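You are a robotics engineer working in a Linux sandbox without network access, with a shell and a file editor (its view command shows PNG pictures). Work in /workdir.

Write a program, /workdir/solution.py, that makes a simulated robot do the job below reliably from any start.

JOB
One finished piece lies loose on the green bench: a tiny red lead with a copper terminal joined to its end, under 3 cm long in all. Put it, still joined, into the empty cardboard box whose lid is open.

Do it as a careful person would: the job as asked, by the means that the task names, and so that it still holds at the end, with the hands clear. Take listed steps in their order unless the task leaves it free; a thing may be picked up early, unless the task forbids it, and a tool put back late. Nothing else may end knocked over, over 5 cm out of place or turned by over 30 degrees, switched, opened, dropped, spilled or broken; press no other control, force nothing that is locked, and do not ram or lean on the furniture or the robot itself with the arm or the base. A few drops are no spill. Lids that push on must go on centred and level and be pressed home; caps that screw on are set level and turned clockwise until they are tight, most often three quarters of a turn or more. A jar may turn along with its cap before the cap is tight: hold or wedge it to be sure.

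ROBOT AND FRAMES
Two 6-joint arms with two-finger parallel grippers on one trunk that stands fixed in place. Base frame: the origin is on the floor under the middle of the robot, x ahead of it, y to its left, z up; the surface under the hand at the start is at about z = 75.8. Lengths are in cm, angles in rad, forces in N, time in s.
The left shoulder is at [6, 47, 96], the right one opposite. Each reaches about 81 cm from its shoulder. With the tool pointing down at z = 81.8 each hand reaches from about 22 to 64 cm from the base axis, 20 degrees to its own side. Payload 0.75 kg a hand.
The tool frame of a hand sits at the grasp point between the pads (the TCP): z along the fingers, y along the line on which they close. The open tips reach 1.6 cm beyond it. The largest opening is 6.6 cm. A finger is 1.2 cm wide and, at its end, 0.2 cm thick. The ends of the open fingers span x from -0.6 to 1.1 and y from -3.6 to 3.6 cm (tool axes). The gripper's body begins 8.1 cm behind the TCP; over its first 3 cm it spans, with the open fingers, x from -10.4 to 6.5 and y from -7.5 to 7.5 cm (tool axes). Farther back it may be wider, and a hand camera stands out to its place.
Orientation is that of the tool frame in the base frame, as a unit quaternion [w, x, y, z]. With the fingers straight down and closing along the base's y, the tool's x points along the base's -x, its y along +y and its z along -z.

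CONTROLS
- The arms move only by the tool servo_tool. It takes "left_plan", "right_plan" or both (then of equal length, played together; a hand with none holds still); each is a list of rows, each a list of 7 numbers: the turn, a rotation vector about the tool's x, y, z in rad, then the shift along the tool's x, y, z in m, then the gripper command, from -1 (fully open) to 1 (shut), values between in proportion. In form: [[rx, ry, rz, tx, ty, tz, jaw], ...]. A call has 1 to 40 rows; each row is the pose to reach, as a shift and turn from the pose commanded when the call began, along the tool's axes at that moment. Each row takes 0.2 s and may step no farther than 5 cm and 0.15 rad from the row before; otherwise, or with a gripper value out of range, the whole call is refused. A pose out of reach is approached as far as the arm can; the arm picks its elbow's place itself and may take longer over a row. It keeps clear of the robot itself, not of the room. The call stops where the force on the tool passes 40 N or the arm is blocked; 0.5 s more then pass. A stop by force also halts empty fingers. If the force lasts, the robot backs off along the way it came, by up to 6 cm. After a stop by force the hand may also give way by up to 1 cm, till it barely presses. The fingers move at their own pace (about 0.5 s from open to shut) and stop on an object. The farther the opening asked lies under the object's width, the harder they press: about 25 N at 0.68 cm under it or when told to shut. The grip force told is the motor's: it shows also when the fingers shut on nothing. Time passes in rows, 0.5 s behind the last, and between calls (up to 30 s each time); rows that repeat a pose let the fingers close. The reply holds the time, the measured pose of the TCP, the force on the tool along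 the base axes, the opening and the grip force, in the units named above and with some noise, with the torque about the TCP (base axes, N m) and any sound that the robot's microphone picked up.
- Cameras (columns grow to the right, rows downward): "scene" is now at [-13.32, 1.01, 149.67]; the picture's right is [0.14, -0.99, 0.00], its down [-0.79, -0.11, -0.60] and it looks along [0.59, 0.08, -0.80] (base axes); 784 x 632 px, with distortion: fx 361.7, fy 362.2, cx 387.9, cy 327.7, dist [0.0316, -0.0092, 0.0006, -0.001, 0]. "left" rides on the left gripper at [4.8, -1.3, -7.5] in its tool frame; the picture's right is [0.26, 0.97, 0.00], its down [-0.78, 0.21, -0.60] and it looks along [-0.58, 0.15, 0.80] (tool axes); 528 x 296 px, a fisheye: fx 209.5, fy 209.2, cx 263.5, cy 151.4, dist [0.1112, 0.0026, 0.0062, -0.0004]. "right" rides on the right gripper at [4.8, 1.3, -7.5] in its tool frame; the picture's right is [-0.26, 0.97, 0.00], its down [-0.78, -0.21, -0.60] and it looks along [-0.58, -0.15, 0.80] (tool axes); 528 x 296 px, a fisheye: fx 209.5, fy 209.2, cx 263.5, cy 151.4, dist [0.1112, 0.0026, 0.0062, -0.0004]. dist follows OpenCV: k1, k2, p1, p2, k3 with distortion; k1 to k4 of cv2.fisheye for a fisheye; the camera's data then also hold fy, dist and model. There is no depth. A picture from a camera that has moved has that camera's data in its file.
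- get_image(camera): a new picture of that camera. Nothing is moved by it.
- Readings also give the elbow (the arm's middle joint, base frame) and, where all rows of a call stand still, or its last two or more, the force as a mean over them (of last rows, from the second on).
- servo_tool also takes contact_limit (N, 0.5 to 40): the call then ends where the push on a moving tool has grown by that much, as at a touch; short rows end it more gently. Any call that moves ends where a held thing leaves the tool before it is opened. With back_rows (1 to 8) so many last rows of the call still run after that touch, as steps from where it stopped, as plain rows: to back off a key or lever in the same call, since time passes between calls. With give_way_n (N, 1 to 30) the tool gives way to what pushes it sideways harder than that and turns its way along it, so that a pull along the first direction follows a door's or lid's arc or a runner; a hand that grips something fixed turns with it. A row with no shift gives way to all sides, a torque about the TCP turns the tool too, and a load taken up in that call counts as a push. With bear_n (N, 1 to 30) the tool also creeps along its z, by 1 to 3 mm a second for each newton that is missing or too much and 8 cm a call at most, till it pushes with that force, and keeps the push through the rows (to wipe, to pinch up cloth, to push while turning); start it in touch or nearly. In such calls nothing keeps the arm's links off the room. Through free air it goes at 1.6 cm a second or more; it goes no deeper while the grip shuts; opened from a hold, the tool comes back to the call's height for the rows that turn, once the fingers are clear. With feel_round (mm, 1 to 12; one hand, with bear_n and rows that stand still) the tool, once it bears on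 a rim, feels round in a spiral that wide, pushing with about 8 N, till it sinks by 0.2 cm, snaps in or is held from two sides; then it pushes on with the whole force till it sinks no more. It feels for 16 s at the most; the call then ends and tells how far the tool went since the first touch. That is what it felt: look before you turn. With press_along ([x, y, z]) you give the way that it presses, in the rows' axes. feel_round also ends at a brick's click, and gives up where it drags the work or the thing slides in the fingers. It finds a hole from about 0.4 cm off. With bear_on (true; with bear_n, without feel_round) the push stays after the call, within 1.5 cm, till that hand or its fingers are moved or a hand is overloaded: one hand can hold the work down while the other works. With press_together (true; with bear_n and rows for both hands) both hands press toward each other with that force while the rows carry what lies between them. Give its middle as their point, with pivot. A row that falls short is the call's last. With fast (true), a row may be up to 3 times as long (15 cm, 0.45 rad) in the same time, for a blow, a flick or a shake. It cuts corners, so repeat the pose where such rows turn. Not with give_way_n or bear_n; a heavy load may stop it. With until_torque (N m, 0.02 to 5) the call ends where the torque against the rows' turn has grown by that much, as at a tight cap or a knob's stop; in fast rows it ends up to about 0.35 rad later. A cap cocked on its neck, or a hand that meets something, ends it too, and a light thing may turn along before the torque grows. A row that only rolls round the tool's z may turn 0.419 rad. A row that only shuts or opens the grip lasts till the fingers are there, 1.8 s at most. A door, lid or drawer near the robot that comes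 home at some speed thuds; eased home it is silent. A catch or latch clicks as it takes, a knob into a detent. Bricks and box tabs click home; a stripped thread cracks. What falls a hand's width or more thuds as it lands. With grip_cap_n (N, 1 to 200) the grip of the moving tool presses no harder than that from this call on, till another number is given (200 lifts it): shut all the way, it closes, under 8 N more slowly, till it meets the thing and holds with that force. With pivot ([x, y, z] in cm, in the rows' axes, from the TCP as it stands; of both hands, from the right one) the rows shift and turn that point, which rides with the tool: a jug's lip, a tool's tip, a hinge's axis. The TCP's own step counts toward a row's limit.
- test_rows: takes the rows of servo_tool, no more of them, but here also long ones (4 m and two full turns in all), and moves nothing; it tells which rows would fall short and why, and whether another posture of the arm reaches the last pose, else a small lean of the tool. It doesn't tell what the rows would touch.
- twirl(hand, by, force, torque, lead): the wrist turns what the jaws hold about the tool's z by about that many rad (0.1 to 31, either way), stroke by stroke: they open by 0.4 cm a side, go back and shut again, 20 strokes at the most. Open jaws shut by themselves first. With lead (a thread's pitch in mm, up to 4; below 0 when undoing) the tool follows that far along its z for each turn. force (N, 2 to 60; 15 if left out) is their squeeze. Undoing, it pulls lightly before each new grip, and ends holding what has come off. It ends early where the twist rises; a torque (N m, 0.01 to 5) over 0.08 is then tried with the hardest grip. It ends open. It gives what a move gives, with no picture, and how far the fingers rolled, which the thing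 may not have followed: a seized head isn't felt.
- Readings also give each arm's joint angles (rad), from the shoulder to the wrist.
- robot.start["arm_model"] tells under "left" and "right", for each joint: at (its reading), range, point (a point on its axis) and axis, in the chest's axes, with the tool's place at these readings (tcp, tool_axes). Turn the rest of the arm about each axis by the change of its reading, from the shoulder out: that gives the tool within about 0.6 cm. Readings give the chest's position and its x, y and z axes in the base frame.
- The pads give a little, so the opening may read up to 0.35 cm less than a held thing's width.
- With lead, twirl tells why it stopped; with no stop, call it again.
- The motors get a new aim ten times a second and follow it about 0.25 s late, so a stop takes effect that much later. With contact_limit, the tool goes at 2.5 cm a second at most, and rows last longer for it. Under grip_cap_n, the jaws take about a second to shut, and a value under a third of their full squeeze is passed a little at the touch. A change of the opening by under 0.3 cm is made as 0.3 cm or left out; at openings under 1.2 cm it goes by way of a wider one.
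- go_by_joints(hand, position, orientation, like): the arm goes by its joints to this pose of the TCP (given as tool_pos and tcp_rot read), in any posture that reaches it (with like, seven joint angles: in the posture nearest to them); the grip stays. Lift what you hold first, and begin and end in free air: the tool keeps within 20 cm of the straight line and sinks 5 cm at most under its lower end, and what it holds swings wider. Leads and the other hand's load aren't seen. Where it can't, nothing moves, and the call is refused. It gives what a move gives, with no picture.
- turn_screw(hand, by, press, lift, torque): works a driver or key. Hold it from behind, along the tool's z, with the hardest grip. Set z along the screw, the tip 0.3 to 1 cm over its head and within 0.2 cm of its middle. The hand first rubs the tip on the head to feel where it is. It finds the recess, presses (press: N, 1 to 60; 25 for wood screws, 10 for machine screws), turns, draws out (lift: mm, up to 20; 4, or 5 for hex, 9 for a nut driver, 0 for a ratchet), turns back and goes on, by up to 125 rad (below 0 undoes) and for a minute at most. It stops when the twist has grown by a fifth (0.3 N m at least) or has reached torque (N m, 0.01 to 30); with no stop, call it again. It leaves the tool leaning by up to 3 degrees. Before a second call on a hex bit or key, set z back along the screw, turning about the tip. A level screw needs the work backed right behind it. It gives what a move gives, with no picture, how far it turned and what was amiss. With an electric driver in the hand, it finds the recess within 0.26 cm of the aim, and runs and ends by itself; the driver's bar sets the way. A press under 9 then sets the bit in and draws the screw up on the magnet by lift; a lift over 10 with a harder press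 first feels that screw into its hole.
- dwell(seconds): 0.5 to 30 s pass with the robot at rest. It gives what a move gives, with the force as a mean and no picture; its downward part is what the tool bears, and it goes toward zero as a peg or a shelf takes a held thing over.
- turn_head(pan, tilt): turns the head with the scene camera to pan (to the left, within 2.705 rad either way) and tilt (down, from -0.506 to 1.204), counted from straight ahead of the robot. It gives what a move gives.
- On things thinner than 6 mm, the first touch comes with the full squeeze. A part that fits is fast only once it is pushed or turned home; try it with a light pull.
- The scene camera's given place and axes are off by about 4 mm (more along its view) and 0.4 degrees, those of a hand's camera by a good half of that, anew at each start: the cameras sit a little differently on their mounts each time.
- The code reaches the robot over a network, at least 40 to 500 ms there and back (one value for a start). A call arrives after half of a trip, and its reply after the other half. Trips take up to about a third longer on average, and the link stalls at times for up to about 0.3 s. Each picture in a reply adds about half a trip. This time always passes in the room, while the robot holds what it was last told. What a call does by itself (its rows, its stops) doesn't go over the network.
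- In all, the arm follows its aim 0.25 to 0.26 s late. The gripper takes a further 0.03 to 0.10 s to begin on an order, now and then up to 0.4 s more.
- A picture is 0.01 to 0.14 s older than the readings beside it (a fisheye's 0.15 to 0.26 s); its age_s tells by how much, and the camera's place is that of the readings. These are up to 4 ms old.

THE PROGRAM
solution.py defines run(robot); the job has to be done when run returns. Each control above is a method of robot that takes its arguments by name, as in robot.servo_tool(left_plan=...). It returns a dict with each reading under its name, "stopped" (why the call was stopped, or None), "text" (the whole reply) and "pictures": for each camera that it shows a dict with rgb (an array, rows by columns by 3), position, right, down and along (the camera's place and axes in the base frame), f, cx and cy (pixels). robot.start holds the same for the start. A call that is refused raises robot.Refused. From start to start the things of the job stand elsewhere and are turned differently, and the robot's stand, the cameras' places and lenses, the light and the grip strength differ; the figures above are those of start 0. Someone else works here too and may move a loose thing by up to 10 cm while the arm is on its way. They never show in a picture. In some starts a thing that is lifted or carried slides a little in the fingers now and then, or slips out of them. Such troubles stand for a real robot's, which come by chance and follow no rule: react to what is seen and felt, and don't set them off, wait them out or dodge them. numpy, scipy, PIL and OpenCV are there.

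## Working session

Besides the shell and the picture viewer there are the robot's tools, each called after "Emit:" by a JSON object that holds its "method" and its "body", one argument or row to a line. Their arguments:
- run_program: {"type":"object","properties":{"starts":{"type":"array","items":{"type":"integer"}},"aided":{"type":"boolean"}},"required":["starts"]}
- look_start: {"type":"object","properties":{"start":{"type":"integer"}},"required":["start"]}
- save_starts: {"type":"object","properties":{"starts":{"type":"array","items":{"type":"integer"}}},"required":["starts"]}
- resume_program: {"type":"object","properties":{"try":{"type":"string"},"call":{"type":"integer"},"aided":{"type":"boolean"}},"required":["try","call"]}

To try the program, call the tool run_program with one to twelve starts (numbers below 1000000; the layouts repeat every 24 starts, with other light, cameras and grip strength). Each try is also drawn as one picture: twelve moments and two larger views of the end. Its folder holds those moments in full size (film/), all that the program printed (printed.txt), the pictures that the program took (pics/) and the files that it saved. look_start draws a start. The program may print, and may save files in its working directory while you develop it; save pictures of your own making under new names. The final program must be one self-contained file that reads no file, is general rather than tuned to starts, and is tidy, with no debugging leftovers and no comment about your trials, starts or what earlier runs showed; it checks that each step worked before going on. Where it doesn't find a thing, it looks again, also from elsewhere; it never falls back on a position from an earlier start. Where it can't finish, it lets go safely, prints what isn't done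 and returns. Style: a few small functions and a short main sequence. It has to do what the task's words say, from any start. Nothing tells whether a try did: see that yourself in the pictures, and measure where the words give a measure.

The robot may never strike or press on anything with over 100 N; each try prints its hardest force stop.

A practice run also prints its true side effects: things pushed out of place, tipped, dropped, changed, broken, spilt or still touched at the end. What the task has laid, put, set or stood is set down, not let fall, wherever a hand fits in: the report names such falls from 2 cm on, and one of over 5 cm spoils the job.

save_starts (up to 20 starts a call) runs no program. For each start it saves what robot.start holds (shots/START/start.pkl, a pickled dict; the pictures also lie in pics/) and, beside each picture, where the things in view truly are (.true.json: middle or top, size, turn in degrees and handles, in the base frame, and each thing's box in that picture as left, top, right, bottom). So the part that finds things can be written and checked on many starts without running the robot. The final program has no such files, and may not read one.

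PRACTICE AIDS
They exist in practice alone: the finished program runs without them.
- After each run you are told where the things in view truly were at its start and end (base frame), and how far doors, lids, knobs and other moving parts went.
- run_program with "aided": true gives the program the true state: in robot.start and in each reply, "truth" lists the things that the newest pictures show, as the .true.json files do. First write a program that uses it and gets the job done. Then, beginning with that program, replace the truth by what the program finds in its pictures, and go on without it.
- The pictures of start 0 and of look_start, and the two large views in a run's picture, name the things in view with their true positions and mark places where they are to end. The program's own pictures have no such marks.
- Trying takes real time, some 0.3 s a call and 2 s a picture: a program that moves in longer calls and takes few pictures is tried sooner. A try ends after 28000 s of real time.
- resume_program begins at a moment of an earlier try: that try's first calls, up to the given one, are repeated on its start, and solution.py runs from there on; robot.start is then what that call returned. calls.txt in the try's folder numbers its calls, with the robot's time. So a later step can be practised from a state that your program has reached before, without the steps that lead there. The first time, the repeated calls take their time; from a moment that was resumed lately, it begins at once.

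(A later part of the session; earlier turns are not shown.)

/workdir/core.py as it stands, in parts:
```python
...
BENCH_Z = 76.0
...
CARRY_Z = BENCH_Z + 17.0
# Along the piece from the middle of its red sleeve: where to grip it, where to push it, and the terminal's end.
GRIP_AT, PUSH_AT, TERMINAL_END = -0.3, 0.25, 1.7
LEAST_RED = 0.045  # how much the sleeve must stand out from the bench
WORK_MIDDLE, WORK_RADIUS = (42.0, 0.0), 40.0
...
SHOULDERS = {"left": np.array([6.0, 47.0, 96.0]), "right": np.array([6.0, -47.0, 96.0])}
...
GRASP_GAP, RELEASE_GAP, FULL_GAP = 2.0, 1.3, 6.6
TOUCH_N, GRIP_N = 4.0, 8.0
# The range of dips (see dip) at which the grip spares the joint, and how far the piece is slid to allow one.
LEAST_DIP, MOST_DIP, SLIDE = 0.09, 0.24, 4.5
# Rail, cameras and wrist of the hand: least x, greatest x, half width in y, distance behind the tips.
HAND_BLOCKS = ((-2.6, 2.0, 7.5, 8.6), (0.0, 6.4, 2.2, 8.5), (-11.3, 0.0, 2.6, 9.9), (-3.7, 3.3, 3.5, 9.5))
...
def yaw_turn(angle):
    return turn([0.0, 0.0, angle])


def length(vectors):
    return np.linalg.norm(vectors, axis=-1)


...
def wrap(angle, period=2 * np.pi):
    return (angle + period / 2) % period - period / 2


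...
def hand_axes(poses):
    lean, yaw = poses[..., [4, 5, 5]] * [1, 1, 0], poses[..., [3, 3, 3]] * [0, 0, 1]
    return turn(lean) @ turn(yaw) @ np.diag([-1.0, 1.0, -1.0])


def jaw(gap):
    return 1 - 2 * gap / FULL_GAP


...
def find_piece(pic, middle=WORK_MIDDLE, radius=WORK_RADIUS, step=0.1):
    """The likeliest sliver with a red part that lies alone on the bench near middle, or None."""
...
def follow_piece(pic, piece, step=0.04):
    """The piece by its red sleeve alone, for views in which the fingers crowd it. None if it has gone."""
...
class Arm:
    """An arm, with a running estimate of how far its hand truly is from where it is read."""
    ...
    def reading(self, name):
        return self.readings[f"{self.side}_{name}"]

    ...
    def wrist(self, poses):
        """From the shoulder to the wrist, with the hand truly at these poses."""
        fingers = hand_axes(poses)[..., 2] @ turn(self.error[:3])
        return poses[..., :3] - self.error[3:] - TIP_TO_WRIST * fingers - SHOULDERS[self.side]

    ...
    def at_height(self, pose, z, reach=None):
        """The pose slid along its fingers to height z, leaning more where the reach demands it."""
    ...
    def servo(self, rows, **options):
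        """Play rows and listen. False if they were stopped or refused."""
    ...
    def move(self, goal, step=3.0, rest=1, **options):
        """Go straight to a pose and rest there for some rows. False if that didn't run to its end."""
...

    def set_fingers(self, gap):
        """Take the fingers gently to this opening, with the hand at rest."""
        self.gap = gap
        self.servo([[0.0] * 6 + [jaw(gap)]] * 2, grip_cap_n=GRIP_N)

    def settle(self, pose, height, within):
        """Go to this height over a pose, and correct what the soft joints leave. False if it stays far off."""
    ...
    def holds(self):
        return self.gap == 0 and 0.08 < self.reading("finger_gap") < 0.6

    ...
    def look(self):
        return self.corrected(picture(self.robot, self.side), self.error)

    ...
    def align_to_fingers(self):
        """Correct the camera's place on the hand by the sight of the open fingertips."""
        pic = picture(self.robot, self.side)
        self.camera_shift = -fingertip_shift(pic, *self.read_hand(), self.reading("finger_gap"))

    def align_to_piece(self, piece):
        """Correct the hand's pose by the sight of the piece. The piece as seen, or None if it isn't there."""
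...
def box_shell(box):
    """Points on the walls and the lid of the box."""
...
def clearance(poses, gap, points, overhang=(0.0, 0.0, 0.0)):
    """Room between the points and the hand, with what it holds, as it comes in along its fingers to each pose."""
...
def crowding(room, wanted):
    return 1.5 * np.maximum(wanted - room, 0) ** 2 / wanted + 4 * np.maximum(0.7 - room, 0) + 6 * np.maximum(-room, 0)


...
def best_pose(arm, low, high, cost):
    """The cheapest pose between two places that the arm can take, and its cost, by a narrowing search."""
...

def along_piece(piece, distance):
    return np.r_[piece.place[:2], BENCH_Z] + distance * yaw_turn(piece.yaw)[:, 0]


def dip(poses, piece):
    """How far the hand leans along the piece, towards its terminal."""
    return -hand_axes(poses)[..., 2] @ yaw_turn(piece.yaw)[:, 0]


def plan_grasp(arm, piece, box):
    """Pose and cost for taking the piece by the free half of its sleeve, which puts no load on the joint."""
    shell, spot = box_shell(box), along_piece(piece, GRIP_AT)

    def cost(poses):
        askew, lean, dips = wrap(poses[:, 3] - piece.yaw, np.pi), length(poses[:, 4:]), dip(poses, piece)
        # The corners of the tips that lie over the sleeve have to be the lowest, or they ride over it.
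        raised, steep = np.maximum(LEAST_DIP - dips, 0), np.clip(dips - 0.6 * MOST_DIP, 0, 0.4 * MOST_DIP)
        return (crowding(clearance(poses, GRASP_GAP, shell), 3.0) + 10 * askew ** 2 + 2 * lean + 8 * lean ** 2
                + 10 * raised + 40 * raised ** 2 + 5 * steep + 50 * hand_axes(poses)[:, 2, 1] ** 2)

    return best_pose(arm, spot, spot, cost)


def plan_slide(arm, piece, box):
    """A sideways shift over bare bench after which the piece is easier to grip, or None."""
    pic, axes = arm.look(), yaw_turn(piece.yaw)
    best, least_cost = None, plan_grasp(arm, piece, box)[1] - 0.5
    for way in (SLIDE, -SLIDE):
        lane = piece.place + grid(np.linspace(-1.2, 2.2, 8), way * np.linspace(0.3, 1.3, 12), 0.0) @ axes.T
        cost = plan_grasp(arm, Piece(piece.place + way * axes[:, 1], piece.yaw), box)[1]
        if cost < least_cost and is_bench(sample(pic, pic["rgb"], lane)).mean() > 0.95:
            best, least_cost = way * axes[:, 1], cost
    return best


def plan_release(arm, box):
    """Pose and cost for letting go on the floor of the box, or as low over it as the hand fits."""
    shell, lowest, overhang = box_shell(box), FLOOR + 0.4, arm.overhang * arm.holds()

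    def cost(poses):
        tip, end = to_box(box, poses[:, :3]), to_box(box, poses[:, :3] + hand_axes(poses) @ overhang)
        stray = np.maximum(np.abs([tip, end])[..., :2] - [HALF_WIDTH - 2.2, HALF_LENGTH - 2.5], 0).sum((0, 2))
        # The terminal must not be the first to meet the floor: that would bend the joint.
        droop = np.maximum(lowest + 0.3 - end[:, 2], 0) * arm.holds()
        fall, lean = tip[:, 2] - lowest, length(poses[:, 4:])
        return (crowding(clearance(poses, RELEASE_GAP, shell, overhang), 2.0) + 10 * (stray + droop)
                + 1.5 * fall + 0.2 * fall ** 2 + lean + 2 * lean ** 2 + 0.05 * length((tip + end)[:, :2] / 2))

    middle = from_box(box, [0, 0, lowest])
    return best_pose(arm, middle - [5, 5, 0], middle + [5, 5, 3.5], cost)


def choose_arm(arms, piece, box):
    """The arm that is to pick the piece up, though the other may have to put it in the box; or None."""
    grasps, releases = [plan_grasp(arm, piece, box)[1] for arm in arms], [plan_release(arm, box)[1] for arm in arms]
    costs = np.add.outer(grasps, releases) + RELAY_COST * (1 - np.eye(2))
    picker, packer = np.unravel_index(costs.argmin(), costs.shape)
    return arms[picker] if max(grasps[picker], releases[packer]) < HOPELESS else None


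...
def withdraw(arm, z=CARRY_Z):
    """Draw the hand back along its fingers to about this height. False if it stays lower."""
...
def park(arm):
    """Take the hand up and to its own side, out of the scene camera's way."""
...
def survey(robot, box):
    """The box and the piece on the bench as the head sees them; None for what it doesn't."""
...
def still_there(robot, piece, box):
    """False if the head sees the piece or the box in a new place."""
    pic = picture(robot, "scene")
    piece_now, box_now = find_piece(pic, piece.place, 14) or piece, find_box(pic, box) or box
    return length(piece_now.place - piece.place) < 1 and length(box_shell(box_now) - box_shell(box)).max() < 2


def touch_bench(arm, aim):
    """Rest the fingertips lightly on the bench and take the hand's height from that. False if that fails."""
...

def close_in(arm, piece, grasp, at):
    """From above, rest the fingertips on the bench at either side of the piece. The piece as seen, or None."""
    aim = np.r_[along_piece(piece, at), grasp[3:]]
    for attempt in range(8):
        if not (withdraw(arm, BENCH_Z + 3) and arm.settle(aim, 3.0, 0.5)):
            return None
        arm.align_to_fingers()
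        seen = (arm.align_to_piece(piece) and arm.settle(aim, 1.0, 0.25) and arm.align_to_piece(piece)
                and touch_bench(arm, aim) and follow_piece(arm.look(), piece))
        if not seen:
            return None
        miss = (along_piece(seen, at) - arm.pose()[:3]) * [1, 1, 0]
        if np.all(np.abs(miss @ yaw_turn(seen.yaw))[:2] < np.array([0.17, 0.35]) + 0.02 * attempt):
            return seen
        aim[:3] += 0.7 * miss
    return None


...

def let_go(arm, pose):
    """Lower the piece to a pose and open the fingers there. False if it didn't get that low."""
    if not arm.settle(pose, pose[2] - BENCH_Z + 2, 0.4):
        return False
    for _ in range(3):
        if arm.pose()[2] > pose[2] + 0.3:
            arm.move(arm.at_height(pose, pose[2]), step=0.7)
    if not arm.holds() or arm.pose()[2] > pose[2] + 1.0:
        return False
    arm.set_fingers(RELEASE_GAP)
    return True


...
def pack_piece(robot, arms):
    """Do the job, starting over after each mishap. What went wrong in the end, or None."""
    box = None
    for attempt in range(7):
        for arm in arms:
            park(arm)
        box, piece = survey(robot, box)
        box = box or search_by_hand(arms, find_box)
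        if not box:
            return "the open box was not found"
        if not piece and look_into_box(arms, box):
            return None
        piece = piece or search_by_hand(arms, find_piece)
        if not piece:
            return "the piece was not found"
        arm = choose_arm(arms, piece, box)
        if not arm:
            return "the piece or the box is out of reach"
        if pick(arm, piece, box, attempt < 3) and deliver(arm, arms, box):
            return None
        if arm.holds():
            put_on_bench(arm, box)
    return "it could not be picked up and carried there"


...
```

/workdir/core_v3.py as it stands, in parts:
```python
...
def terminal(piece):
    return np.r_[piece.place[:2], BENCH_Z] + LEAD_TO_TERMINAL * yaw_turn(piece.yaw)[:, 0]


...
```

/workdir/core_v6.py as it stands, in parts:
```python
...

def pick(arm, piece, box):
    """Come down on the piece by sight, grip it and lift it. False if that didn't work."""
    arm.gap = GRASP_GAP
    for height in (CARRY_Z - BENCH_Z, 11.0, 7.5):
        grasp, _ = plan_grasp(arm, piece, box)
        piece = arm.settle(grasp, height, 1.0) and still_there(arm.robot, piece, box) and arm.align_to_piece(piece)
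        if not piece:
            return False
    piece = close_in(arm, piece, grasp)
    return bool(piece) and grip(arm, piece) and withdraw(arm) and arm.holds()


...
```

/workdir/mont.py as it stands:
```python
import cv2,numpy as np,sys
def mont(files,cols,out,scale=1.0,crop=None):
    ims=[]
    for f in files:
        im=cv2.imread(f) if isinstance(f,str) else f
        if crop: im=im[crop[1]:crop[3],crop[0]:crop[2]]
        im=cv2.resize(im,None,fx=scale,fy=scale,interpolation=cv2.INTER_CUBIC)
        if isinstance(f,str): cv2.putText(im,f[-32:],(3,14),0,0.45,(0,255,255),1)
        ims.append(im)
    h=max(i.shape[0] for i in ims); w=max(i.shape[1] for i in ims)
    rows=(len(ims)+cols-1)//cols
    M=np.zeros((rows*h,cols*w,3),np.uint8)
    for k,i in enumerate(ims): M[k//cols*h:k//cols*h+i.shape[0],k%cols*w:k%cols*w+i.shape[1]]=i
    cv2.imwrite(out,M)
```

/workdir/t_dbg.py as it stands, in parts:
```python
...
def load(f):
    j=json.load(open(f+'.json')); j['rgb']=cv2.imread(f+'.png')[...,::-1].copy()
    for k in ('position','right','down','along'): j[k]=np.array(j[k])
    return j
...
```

```bash
cd /workdir && cat > v2.py <<'E'
import sys,pickle,cv2,numpy as np,re
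from mont import mont
ims=[]
for a in sys.argv[1:]:
    run,_,ks=a.partition(':'); L=pickle.load(open(f'runs/{run}/log.pkl','rb'))
    for k in ([int(x) for x in ks.split(',')] if ks else range(len(L))):
        line,p=L[k]; im=p['rgb'][...,::-1][70:160,225:305]
        im=cv2.resize(im,None,fx=3,fy=3,interpolation=cv2.INTER_CUBIC); im=np.uint8(255*(im/255.)**0.7)
        t=line.split(); at=re.search(r'at (\S+)/',line).group(1); d=re.search(r' d (\S+)| close \[\s*(\S+)',line); d=d.group(1) or d.group(2)
        cv2.putText(im,f'{run[2:3]}.{run[9:]}#{k} {t[2]} {at} {d}',(2,14),0,0.48,(0,255,255),1); ims.append(im)
mont(ims,8,'v/a.png')
E
python v2.py 032_start24 032_start14 032_start17:0,1,2,3,9 032_start35:0,1,2,4,5,7 032_start25:0,9 032_start30:0,4,5 030_start35:4,5 030_start17:5 031_start30:2 031_start25:0
```

```text
(no output)
```

View /workdir/v/a.png

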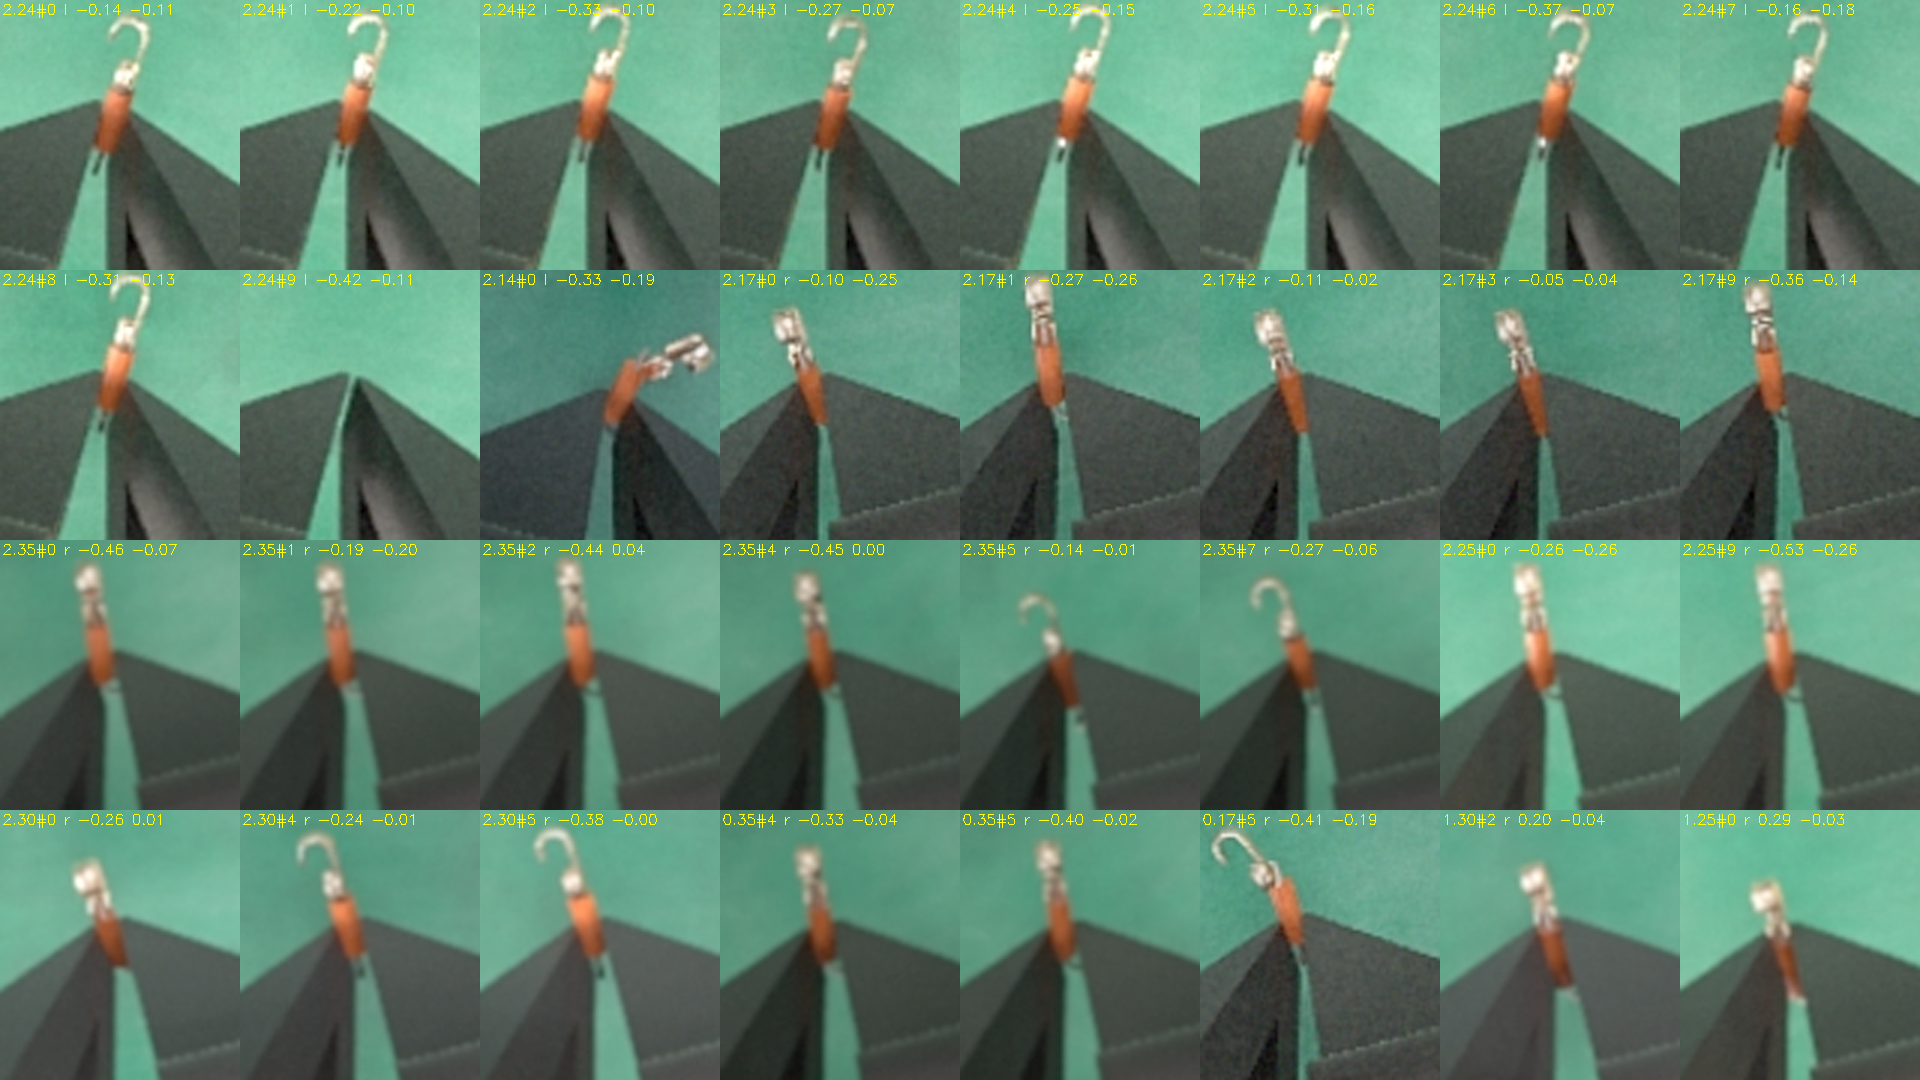

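```bash
cd /workdir && cat > t10.py <<'E'
import sys,pickle,cv2,numpy as np,re,glob,core
np.set_printoptions(suppress=True,precision=2)
R=[];G=[]
for gi,d in enumerate(sorted(sum([glob.glob(f'runs/{r}_*') for r in sys.argv[1:]],[]))):
    for line,p in pickle.load(open(d+'/log.pkl','rb')):
        t=line.split(); at=float(re.search(r'at (\S+)/',line).group(1)); m=re.search(r' d (\S+)| close \[\s*(\S+)',line); dr=float(m.group(1) or m.group(2))
        im=cv2.GaussianBlur(np.float32(p['rgb']),(0,0),0.6); red=(im[...,0]-im[...,1])/(im[...,0]+20); red[:75]=0; red[150:]=0; red[:,:240]=0; red[:,290:]=0
        if red.max()<0.2: continue
        n,lab=cv2.connectedComponents(np.uint8(red>0.2)); m=lab==lab.flat[red.argmax()]
        rows,cols=np.nonzero(m)
        if len(rows)<40: continue
        R.append((at,dr,rows.mean(),rows.min(),rows.max(),'tilt 87' in line)); G.append(d[9:])
R=np.array(R,float); names=sorted(set(G)); X=np.c_[R[:,:2],R[:,5],[[g==n for n in names] for g in G]]
for j,nm in ((2,'mean'),(3,'front'),(4,'rear')):
    c,*_=np.linalg.lstsq(X,R[:,j],rcond=None); print(nm,c,'res px %.2f'%np.std(R[:,j]-X@c),'= cm %.3f'%(np.std(R[:,j]-X@c)/c[0]))
print(len(R),'drift mean/sd',R[:,1].mean(),R[:,1].std(), 'len px',(R[:,4]-R[:,3]).mean())
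E
python t10.py 030 031 032; python t7.py 026 027 028 029 | cut -c1-130 | head -45
```

```text
mean [ 16.77  21.2    0.45 119.23 113.37 114.48 118.59 112.2  117.07] res px 3.33 = cm 0.198
front [ 19.2   21.32  -0.99 110.17 103.43 104.46 109.4  103.02 107.98] res px 2.98 = cm 0.155
rear [ 16.35  22.07   1.43 129.   123.49 124.13 127.32 121.46 125.84] res px 3.72 = cm 0.228
141 drift mean/sd -0.09929078014184398 0.0979118534690565 len px 19.893617021276597
026_start10   along [-0.02 -0.03 -0.04 -0.08] side [-0.1  -0.14 -0.14 -0.14] z -0.02 1.29/0.1 0.96/0.0 0.41/2.6 0.33/8.5 
026_start12   along [-0.12 -0.17 -0.35 -0.35] side [ 0.11  0.27 -0.04 -0.06] z 0.01 1.37/1.8 0.84/2.1 0.47/0.2 0.32/8.4 
026_start13   along [-0.07 -0.19 -0.22 -0.23] side [ 0.01  0.06 -0.03 -0.06] z -0.03 1.22/0.3 0.84/0.1 0.48/0.1 0.34/8.6 
026_start14   along [-0.11 -0.15 -0.25 -0.25] side [-0.04  0.05  0.18  0.09] z -0.03 1.33/2.0 1.08/1.1 0.61/0.3 0.32/7.7 
026_start15   along [-0.19 -0.21 -0.23 -0.29] side [-0.15 -0.15 -0.16 -0.14] z -0.04 1.22/0.0 0.85/0.0 0.36/0.1 0.27/8.6 
026_start17   along [ 0.02  0.02 -0.02 -0.03] side [-0.09 -0.12 -0.1  -0.13] z -0.03 1.19/0.0 0.79/0.0 0.43/0.0 0.36/8.4 
026_start19   along [-0.1  -0.1  -0.2  -0.21] side [ 0.   -0.11  0.05  0.06] z -0.02 1.37/2.2 0.89/3.7 0.55/0.2 0.33/8.1 
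026_start21   along [-0.01 -0.03 -0.04 -0.13] side [0.27 0.4  0.34 0.16] z -0.02 1.45/3.2 1.2/6.1 0.55/1.9 0.35/10.9 
026_start22   along [-0.12 -0.18 -0.19 -0.2 ] side [-0.11 -0.14 -0.15 -0.16] z 0.01 1.43/0.4 1.36/0.1 0.55/0.1 0.34/8.3 
026_start3    along [-0.03 -0.07 -0.15 -0.18] side [-0.04 -0.06  0.03  0.02] z -0.02 1.44/3.0 1.0/3.1 0.48/1.3 0.28/8.7 
026_start4    along [-0.   -0.01 -0.03 -0.03] side [-0.06 -0.01 -0.04 -0.07] z -0.04 1.38/0.1 0.88/0.3 0.49/0.0 0.35/9.5 
026_start7    along [-0.    0.02  0.08  0.05] side [-0.03 -0.01  0.05  0.02] z 0.01 1.44/0.3 0.78/1.2 0.44/0.0 0.33/8.3 
027_start116  along [-0.04 -0.1  -0.14 -0.23] side [0.09 0.   0.01 0.02] z -0.01 1.42/0.0 1.33/0.0 0.52/0.0 0.26/8.5 
027_start116  along [-0.01  0.02 -0.   -0.02] side [-0.14 -0.26 -0.25 -0.29] z 0.00 1.39/0.1 0.78/0.8 0.43/0.1 0.35/8.2 
027_start140  along [-0.02 -0.06 -0.1  -0.27] side [ 0.1   0.24  0.25 -0.13] z -0.09 1.44/0.1 0.75/0.1 0.57/0.8 0.0/8.9 POP
027_start20   along [-0.04 -0.23 -0.24 -0.24] side [ 0.11  0.02 -0.08 -0.08] z -0.08 1.46/0.0 0.8/0.1 0.5/0.1 0.28/9.9 
027_start30   along [-0.05 -0.07 -0.07 -0.06] side [0.16 0.21 0.19 0.15] z -0.00 1.45/3.5 0.95/3.1 0.41/1.0 0.36/7.4 
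027_start33   along [-0.05 -0.07 -0.1  -0.16] side [0.12 0.12 0.12 0.15] z -0.01 1.3/2.7 1.03/1.5 0.48/1.5 0.29/7.9 
027_start44   along [-0.05 -0.07 -0.19 -0.22] side [0.14 0.23 0.15 0.1 ] z -0.08 1.41/0.2 0.8/0.5 0.34/0.0 0.27/7.8 
027_start54   along [ 0.02 -0.01 -0.    0.01] side [0.17 0.23 0.21 0.02] z -0.04 1.48/5.3 1.22/6.0 0.67/4.7 0.33/8.4 
027_start57   along [-0.07 -0.08 -0.12 -0.11] side [0.13 0.15 0.15 0.16] z 0.01 1.33/2.0 1.07/2.3 0.59/0.2 0.0/7.8 POP
027_start68   along [-0.12 -0.19 -0.21 -0.25] side [0.1  0.18 0.09 0.19] z -0.00 1.47/0.0 0.94/0.4 0.45/0.1 0.27/9.2 
027_start78   along [-0.05 -0.06 -0.07 -0.07] side [0.12 0.14 0.17 0.17] z -0.01 1.4/4.5 1.24/5.1 0.62/4.8 0.62/4.8 
027_start78   along [-0.04 -0.05 -0.03  0.05] side [0.22 0.34 0.29 0.22] z -0.01 1.4/2.8 0.92/4.0 0.48/1.9 0.36/8.5 
027_start81   along [-0.06 -0.09 -0.1  -0.2 ] side [-0.01  0.05 -0.    0.13] z 0.01 1.4/3.4 0.97/3.6 0.35/1.8 0.27/9.9 
027_start92   along [-0.11 -0.13 -0.18 -0.23] side [0.2  0.25 0.16 0.17] z -0.03 1.21/0.3 0.8/0.2 0.44/0.1 0.27/8.5 
028_start105  along [-0.01  0.01  0.01 -0.11] side [ 0.05  0.11  0.12 -0.04] z -0.11 1.4/1.3 1.12/1.9 0.7/1.9 0.34/8.5 
028_start129  along [-0.08 -0.09 -0.12 -0.14] side [0.2  0.26 0.19 0.19] z -0.02 1.36/0.4 0.86/0.7 0.51/0.1 0.27/8.7 
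028_start140  along [-0.02 -0.01 -0.07 -0.1 ] side [0.2  0.47 0.53 0.51] z -0.01 1.44/0.1 0.78/0.2 0.42/0.1 0.27/9.1 
028_start153  along [-0.07 -0.12 -0.13 -0.15] side [0.22 0.23 0.35 0.35] z -0.01 1.41/0.4 1.07/0.0 0.59/0.6 0.26/9.6 
028_start164  along [0.09 0.13 0.15 0.2 ] side [0.31 0.52 0.54 0.36] z -0.01 1.33/0.7 0.88/1.4 0.45/1.1 0.28/7.8 
028_start188  along [-0.06 -0.05 -0.12 -0.13] side [0.12 0.15 0.08 0.07] z -0.16 1.22/0.2 0.85/0.4 0.53/0.2 0.28/8.3 
028_start57   along [-0.11 -0.11 -0.11 -0.15] side [-0.09 -0.1  -0.12 -0.22] z -0.07 1.22/0.5 0.85/0.0 0.55/0.6 0.33/8.9 
029_start116  along [-0.01 -0.01  0.01  0.01] side [ 0.06  0.06  0.01 -0.02] z -0.06 1.48/3.4 1.04/3.1 0.58/2.3 0.35/8.3 
029_start129  along [-0.02 -0.1  -0.14 -0.26] side [-0.07 -0.14 -0.12 -0.01] z 0.01 1.36/0.3 1.09/2.4 0.59/0.7 0.27/8.1 
029_start153  along [-0.02 -0.04 -0.1  -0.12] side [0.1  0.11 0.19 0.21] z 0.01 1.41/3.2 0.93/2.1 0.48/0.4 0.22/9.3 
029_start164  along [0.02 0.04 0.04 0.07] side [0.34 0.38 0.29 0.27] z 0.02 1.23/0.9 0.88/0.6 0.42/0.3 0.28/7.5 
029_start188  along [-0.1  -0.11 -0.14 -0.16] side [ 0.05  0.08 -0.   -0.03] z -0.09 1.27/0.8 0.94/1.2 0.48/0.5 0.28/8.4 
029_start212  along [-0.01 -0.05  0.03  0.06] side [0.25 0.38 0.4  0.36] z -0.08 1.39/2.4 1.04/3.8 0.57/1.6 0.27/9.8 
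029_start236  along [0.08 0.09 0.14 0.14] side [0.38 0.51 0.63 0.59] z -0.03 1.28/1.4 0.99/1.4 0.46/1.7 0.29/9.8 POP
029_start260  along [0.13 0.21 0.23 0.25] side [0.13 0.23 0.24 0.21] z -0.04 1.22/0.8 0.88/1.0 0.41/0.9 0.27/8.9 
```

```bash
cd /workdir && cat t6.py; cat t5.py | head -40; grep -h "grip " runs/027_*/printed.txt runs/028_*/printed.txt runs/029_*/printed.txt | cut -c1-90 | head -0; for d in runs/02[6789]_*; do echo "$d $(grep -h ' grip ' $d/printed.txt | tr '\n' ' ')"; done | cut -c6-170
```

```text
import pickle,numpy as np,core,sys
from core import *
np.set_printoptions(suppress=True,precision=1)
class R: pass
r=R(); r.start=pickle.load(open('shots/20/start.pkl','rb'))
for b in (Box(61.8,2.8,-14),Box(62.3,2.9,-14),Box(64,3,-36),Box(64,3,-10),Box(64,3,-60),Box(62,-3,-36),Box(62,-3,-10),Box(62,-3,-60),Box(61,10,-36),Box(60,-2.6,-10),Box(58.7,7.1,-32),Box(54.2,3.3,-36)):
    b=Box(b.x,b.y,np.radians(b.yaw)); line='%.0f %.0f %.0f'%(b.x,b.y,np.degrees(b.yaw))
    for side in SHOULDERS:
        arm=Arm(r,side); arm.holds=lambda:True; arm.overhang=np.array([-2.0,0,-0.2])
        p,c=plan_release(arm,b)
        line+=f' | {side[0]} {c:4.1f} at {to_box(b,p[:3])} lean {np.degrees(length(p[4:])):3.0f} room {clearance(p[None],RELEASE_GAP,box_shell(b),arm.overhang)[0]:4.1f} d {length(arm.wrist(p)):.1f}'
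    print(line)
import pickle,numpy as np,boxm
from core import *
class R: pass
for s in range(24):
    st=pickle.load(open(f'shots/{s}/start.pkl','rb')); p=st['pictures']['scene']
    box,piece=Box(*boxm.true_box(s)),find_piece(p); r=R(); r.start=st
    arms=[Arm(r,x) for x in SHOULDERS]; a,b=choose_arms(arms,piece,box)
    g,c=plan_grasp(a,piece,box); ax=hand_axes(g); d=yaw_turn(piece.yaw); sh=box_shell(box)
    out=[]
    for dip in (5,8,11):
        P=np.array([np.r_[g[:3],g[3]-wrap(g[3]-piece.yaw,np.pi)+np.radians(sk),np.radians(dip)*d[:2,1]+np.radians(sd)*d[:2,0]] for sk in (-8,0,8) for sd in (-4,0,4)])
        out.append(round(float(clearance(P,2,sh).max()),1))
    print(s,a.side,b.side,'dip %.0f side %.0f skew %.0f room %.1f cost %.1f reach %.0f'%(-np.degrees(ax[:,2]@d[:,0]),np.degrees(ax[2,1]),np.degrees(wrap(g[3]-piece.yaw,np.pi)),clearance(g[None],2,sh)[0],c,length(a.wrist(g))),'room at 5/8/11',out)
026_start10 #26 grip right at -0.42/-0.18 skew -179 dip 5 side 0 gap 0.33 F 8 
026_start12 #36 grip right at -0.46/0.32 skew -170 dip 5 side 2 gap 0.32 F 8 
026_start13 #26 grip right at -0.25/-0.13 skew 178 dip 5 side 1 gap 0.34 F 8 
026_start14 #37 grip left at -0.36/0.01 skew 180 dip 9 side -3 gap 0.32 F 8 
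026_start15 #39 grip right at -0.15/-0.03 skew -178 dip 16 side 6 gap 0.27 F 8 
026_start17 #26 grip right at -0.24/-0.03 skew -178 dip 5 side -0 gap 0.36 F 8 
026_start19 #27 grip left at -0.32/0.15 skew 178 dip 9 side -4 gap 0.33 F 8 
026_start21 #26 grip right at -0.30/-0.20 skew -179 dip 5 side 1 gap 0.35 F 11 
026_start22 #26 grip right at -0.24/-0.15 skew -176 dip 5 side 1 gap 0.34 F 8 
026_start3 #35 grip left at -0.30/0.14 skew -177 dip 14 side -2 gap 0.28 F 8 
026_start4 #25 grip right at -0.17/0.09 skew -177 dip 5 side 0 gap 0.35 F 9 
026_start7 #25 grip right at -0.31/0.08 skew -178 dip 5 side -0 gap 0.33 F 8 
027_start116 #35 grip left at -0.40/0.06 skew -167 dip 26 side 1 gap 0.26 F 8 #74 grip right at -0.31/0.29 skew -179 dip 5 side -1 gap 0.35 F 8 
027_start140 #59 grip left at -0.47/-0.04 skew -168 dip 26 side 1 gap 0.00 F 8 
027_start20 #45 grip left at -0.26/0.04 skew -166 dip 24 side 1 gap 0.28 F 10 
027_start30 #25 grip right at -0.30/0.03 skew -174 dip 5 side 1 gap 0.36 F 8 
027_start33 #50 grip left at -0.22/-0.21 skew -164 dip 20 side 1 gap 0.29 F 8 
027_start44 #35 grip left at -0.44/-0.00 skew -167 dip 25 side 1 gap 0.27 F 8 
027_start54 #36 grip right at -0.37/-0.03 skew -175 dip 5 side 1 gap 0.33 F 8 
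027_start57 #25 grip left at -0.15/0.34 skew -169 dip 23 side 0 gap 0.00 F 8 
027_start68 #35 grip left at -0.19/0.21 skew -163 dip 25 side 1 gap 0.27 F 10 
027_start78 #37 grip right at -0.43/0.14 skew -174 dip 5 side 1 gap 0.62 F 6 #63 grip right at -0.35/-0.04 skew -178 dip 5 side 2 gap 0.36 F 9 
027_start81 #36 grip left at -0.47/-0.07 skew -171 dip 22 side -0 gap 0.27 F 9 
027_start92 #26 grip left at -0.27/0.32 skew -170 dip 28 side 0 gap 0.27 F 9 
028_start105 #28 grip right at -0.31/-0.08 skew 177 dip 5 side 7 gap 0.34 F 9 
028_start129 #86 grip left at -0.37/-0.03 skew -171 dip 8 side 3 gap 0.27 F 8 
028_start140 #62 grip left at -0.14/-0.01 skew 179 dip 12 side -1 gap 0.27 F 8 
028_start153 #105 grip left at -0.22/0.10 skew -171 dip 8 side 3 gap 0.26 F 9 
028_start164 #58 grip right at -0.29/-0.07 skew -11 dip 3 side -1 gap 0.28 F 8 
028_start188 #89 grip left at -0.30/0.17 skew -170 dip 11 side 9 gap 0.28 F 9 
028_start212 
028_start57 #26 grip right at -0.24/0.03 skew 178 dip 5 side 7 gap 0.33 F 8 
029_start116 #39 grip right at -0.43/0.06 skew -176 dip 5 side 4 gap 0.35 F 8 
029_start129 #74 grip left at -0.14/-0.08 skew -174 dip 9 side 0 gap 0.27 F 8 
029_start153 #37 grip left at -0.25/0.18 skew -169 dip 22 side -1 gap 0.26 F 9 
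029_start164 #48 grip right at -0.14/-0.02 skew -9 dip 3 side -1 gap 0.28 F 8 
029_start188 #68 grip left at -0.22/0.28 skew -169 dip 9 side 7 gap 0.28 F 9 
029_start212 #48 grip right at -0.20/-0.15 skew -168 dip 5 side 5 gap 0.27 F 9 
029_start236 #61 grip right at -0.14/-0.04 skew -9 dip 1 side -1 gap 0.29 F 10 
029_start260 #59 grip right at -0.35/-0.01 skew -9 dip 2 side -3 gap 0.27 F 9 
```

```bash
cd /workdir && cp core.py core_v7.py && python - <<'E'
s=open('core.py').read()
def rep(a,b):
    global s
    assert s.count(a)==1,(s.count(a),a)
    s=s.replace(a,b)
rep('''# Along the piece from the middle of its red sleeve: where to grip it, where to push it, and the terminal's end.
GRIP_AT, PUSH_AT, TERMINAL_END = -0.3, 0.25, 1.7
''','''# Along the piece from the middle of its red sleeve: where an upright hand grips it, and the terminal's end.
GRIP_AT, TERMINAL_END = -0.1, 1.7
''')
rep('''# The range of dips (see dip) at which the grip spares the joint, and how far the piece is slid to allow one.
LEAST_DIP, MOST_DIP, SLIDE = 0.09, 0.24, 4.5
''','''LEAST_DIP = 0.09
''')
a=s.index('def plan_slide'); b=s.index('def plan_release')
s=s[:a]+s[b:]
a=s.index('def along_piece'); b=s.index('def plan_release')
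s=s[:a]+'''def dip(poses, piece):
    """How far the hand leans along the piece, towards its terminal."""
    return -hand_axes(poses)[..., 2] @ yaw_turn(piece.yaw)[:, 0]


def grip_spot(piece, dipped=LEAST_DIP):
    """Where the fingertips belong: on the sleeve, but not so far forward that they pinch the joint."""
    return np.r_[piece.place[:2], BENCH_Z] + (GRIP_AT - 0.7 * dipped) * yaw_turn(piece.yaw)[:, 0]


def plan_grasp(arm, piece, box):
    """Pose and cost for taking the piece by its sleeve."""
    shell, spot = box_shell(box), grip_spot(piece)

    def cost(poses):
        askew, lean = wrap(poses[:, 3] - piece.yaw, np.pi), length(poses[:, 4:])
        # The corners of the tips that lie over the sleeve have to be the lowest, or they ride over it.
        raised = np.maximum(LEAST_DIP - dip(poses, piece), 0)
        return (crowding(clearance(poses, GRASP_GAP, shell), 3.0) + 10 * askew ** 2 + 2 * lean + 8 * lean ** 2
                + 10 * raised + 40 * raised ** 2 + 50 * hand_axes(poses)[:, 2, 1] ** 2)

    return best_pose(arm, spot, spot, cost)


'''+s[b:]
a=s.index('def close_in'); b=s.index('def let_go')
s=s[:a]+'''def straddle(arm, piece, aim):
    """From above, rest the open fingertips on the bench at either side of the piece. The piece as seen, or None."""
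    arm.gap = GRASP_GAP
    if not (withdraw(arm, BENCH_Z + 3) and arm.settle(aim, 3.0, 0.5)):
        return None
    arm.align_to_fingers()
    return (arm.align_to_piece(piece) and arm.settle(aim, 1.0, 0.25) and arm.align_to_piece(piece)
            and touch_bench(arm, aim) and follow_piece(arm.look(), piece))


def grip_miss(arm, piece):
    """How far the grip spot lies from the fingertips, along the piece and across it."""
    return (grip_spot(piece, dip(arm.pose(), piece)) - arm.pose()[:3]) @ yaw_turn(piece.yaw) * [1, 1, 0]


def close_in(arm, piece, grasp):
    """Bring the fingers almost shut round the right part of the sleeve. The piece as seen, or None."""
    allowance = np.zeros(3)
    for attempt in range(10):
        aim = grip_spot(piece, dip(grasp, piece)) + yaw_turn(piece.yaw) @ allowance
        piece = straddle(arm, piece, np.r_[aim, grasp[3:]])
        if not piece:
            return None
        miss = grip_miss(arm, piece)
        if length(miss) < 0.45:
            # The hand skids as the fingers slide over the bench, so the last look comes after most of that.
            arm.set_fingers(1.3, 0.85)
            piece = follow_piece(arm.look(), piece)
            if not piece or abs(grip_miss(arm, piece)[0]) < 0.1 + 0.015 * attempt:
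                return piece
            miss[0] = grip_miss(arm, piece)[0]
            arm.set_fingers(RELEASE_GAP)
        allowance += 0.7 * miss
    return None


def grip(arm, piece):
    """Shut the fingers by stages, so that they straighten the piece before they squeeze it."""
    pose = arm.pose()
    arm.overhang = (piece.place + TERMINAL_END * yaw_turn(piece.yaw)[:, 0] - pose[:3]) @ hand_axes(pose) * [1, 0, 1]
    arm.set_fingers(0.46, 0, 0)
    return arm.holds()


def pick(arm, piece, box):
    """Come down on the piece by sight, grip it and lift it. False if that didn't work."""
    arm.gap = GRASP_GAP
    for height in (CARRY_Z - BENCH_Z, 11.0, 7.5):
        grasp, _ = plan_grasp(arm, piece, box)
        piece = arm.settle(grasp, height, 1.0) and still_there(arm.robot, piece, box) and arm.align_to_piece(piece)
        if not piece:
            return False
    piece = close_in(arm, piece, grasp)
    return bool(piece) and grip(arm, piece) and withdraw(arm) and arm.holds()


'''+s[b:]
rep('''    def set_fingers(self, gap):
        """Take the fingers gently to this opening, with the hand at rest."""
        self.gap = gap
        self.servo([[0.0] * 6 + [jaw(gap)]] * 2, grip_cap_n=GRIP_N)
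''','''    def set_fingers(self, *gaps):
        """Take the fingers gently to one opening after the other, with the hand at rest."""
        for gap in gaps:
            self.gap = gap
            self.servo([[0.0] * 6 + [jaw(gap)]] * 2, grip_cap_n=GRIP_N)
''')
rep('for attempt in range(7):','for _ in range(7):')
rep('pick(arm, piece, box, attempt < 3)','pick(arm, piece, box)')
open('core.py','w').write(s)
E
cat > exp7_tail.py <<'E'


# ================================================================ late look experiment
import pickle
np.set_printoptions(suppress=True, precision=2, linewidth=200)
class _Proxy:
    def __init__(s, r): s.r = r; s.start = r.start; s.Refused = r.Refused; s.sounds = []; s.truth = {}; s.touches = 0
    def __getattr__(s, n):
        def call(**k):
            r = getattr(s.r, n)(**k)
            if 'truth' in r: s.truth = {x['name'].split()[-1]: x for x in r['truth'] or []}
            if r.get('heard'): s.sounds.append(r['heard'])
            if r.get('stopped'): s.sounds.append('STOP ' + r['stopped'][30:60])
            s.touches += 'bear_n' in k
            return r
        return call
    def take(s):
        x, s.sounds = s.sounds, []
        return ','.join(x) or '-'
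    def state(s):
        return [(s.truth[n]['tilt'], s.truth[n]['yaw'], s.truth[n]['centre']) if n in s.truth else None for n in ('terminal', 'lead')]
_M = []; _gm = grip_miss
def grip_miss(arm, piece):
    m = _gm(arm, piece); t = '%s%.2f/%.2f' % ('' if arm.gap == GRASP_GAP else '*', -m[0], -m[1])
    if _M[-1:] != [t]: _M.append(t)
    return m
_P = []; _look = Arm.look
def _l(arm):
    p = _look(arm); _P.append((p, arm.pose(), arm.reading('finger_gap'))); return p
Arm.look = _l

def run(robot):
    robot = _Proxy(robot)
    arms = [Arm(robot, side) for side in SHOULDERS]
    rng = np.random.default_rng(int(abs(robot.start['left_tool_pos'][0] * 1000 + robot.start['right_tool_pos'][1] * 100)) + SEED)
    log = []; lines = []; k = 0; home = None
    try:
      for attempt in range(5):
        for arm in arms: park(arm)
        box, piece = survey(robot, None)
        if not piece: lines.append('lost'); return
        arm = choose_arm(arms, piece, box)
        arm.gap = GRASP_GAP
        for height in (17, 11.0, 7.5):
            grasp, _ = plan_grasp(arm, piece, box)
            piece = arm.settle(grasp, height, 1.0) and arm.align_to_piece(piece)
            if not piece: lines.append('moved'); break
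        while piece and k < CYCLES:
            skew, dp, side = CHOOSE(rng, k)
            arm.gap = GRASP_GAP
            piece = find_piece(arm.look(), piece.place, 5, 0.04)
            if not piece: lines.append('unseen'); break
            home = piece.place if home is None else home
            grasp, _ = plan_grasp(arm, piece, box)
            dirn = yaw_turn(piece.yaw)
            trial = grasp.copy(); trial[3] += skew
            trial[4:] = dp * dirn[:2, 1] + side * dirn[:2, 0]
            if length(arm.wrist(trial)) < 58.5 and clearance(trial[None], 2, box_shell(box))[0] > 1.5: grasp = trial
            robot.touches = 0; del _M[:], _P[:]
            arm.settle(grasp, 4.0, 1.0)
            piece = arm.align_to_piece(piece); st0 = robot.state()
            seen = piece and close_in(arm, piece, grasp)
            if not seen: lines.append('close_in failed after %d touches %s' % (robot.touches, ' '.join(_M))); pickle.dump(_P, open('fail%d.pkl' % attempt, 'wb')); break
            pose = arm.pose(); ax = hand_axes(pose); A = yaw_turn(seen.yaw)
            s0 = robot.take()
            grip(arm, seen); fr = '%.2f/%.0f' % (arm.reading('finger_gap'), arm.reading('grasp_force'))
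            d2 = (arm.pose() - pose)[:3] @ A
            s1 = robot.take()
            withdraw(arm, BENCH_Z + 3)
            p2 = arm.look(); s2, st2 = robot.take(), robot.state()
            back = pose.copy(); back[:2] += np.clip(home - seen.place, -1, 1)[:2]
            arm.settle(back, 2.0, 0.4)
            for _ in range(3):
                if arm.pose()[2] > BENCH_Z + 0.8: arm.move(arm.at_height(back, BENCH_Z + 0.55), step=0.7)
            s3 = robot.take()
            arm.set_fingers(RELEASE_GAP)
            s4 = robot.take(); arm.gap = GRASP_GAP
            withdraw(arm, BENCH_Z + 5)
            lines.append('%d %s sk %.0f dip %.0f side %.0f [%s] d %.2f %.2f %.2f %s tilt %s>%s z %s |%s|%s|%s|%s|%s' % (k, arm.side[0], np.degrees(wrap(pose[3] - piece.yaw, np.pi)), np.degrees(dip(pose, seen)), np.degrees(ax[2, 1]), ' '.join(_M), *d2, fr, st0[1] and st0[1][0], st2[1] and st2[1][0], (st2[0] or st2[1] or [0, 0, [0, 0, 0]])[2][2], s0, s1, s2, s3, s4))
            k += 1; log.append((lines[-1], _P[-3:]))
            snd = [x for x in ','.join((s0, s1, s2, s3, s4)).replace(' ', '').split(',') if x in ('pop', 'snap')]
            if snd[-1:] == ['pop']: return
        if k == CYCLES: return
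    finally:
        pickle.dump(log, open('log.pkl', 'wb')); open('lines.txt', 'w').write('\n'.join(lines) + '\n'); print(k, 'cycles')
E
cat > plan7.py <<'E'
SEED, CYCLES = 3, 12
def CHOOSE(rng, k):
    return rng.uniform(-0.15, 0.15), rng.uniform(0.06, 0.16) if k % 3 != 1 else rng.uniform(0.3, 0.45), rng.uniform(-0.06, 0.06)
E
cat core.py exp7_tail.py plan7.py > solution.py; python -c "import solution"; grep -n "along_piece\|PUSH_AT\|MOST_DIP\|SLIDE" core.py
```

```text
(no output)
```

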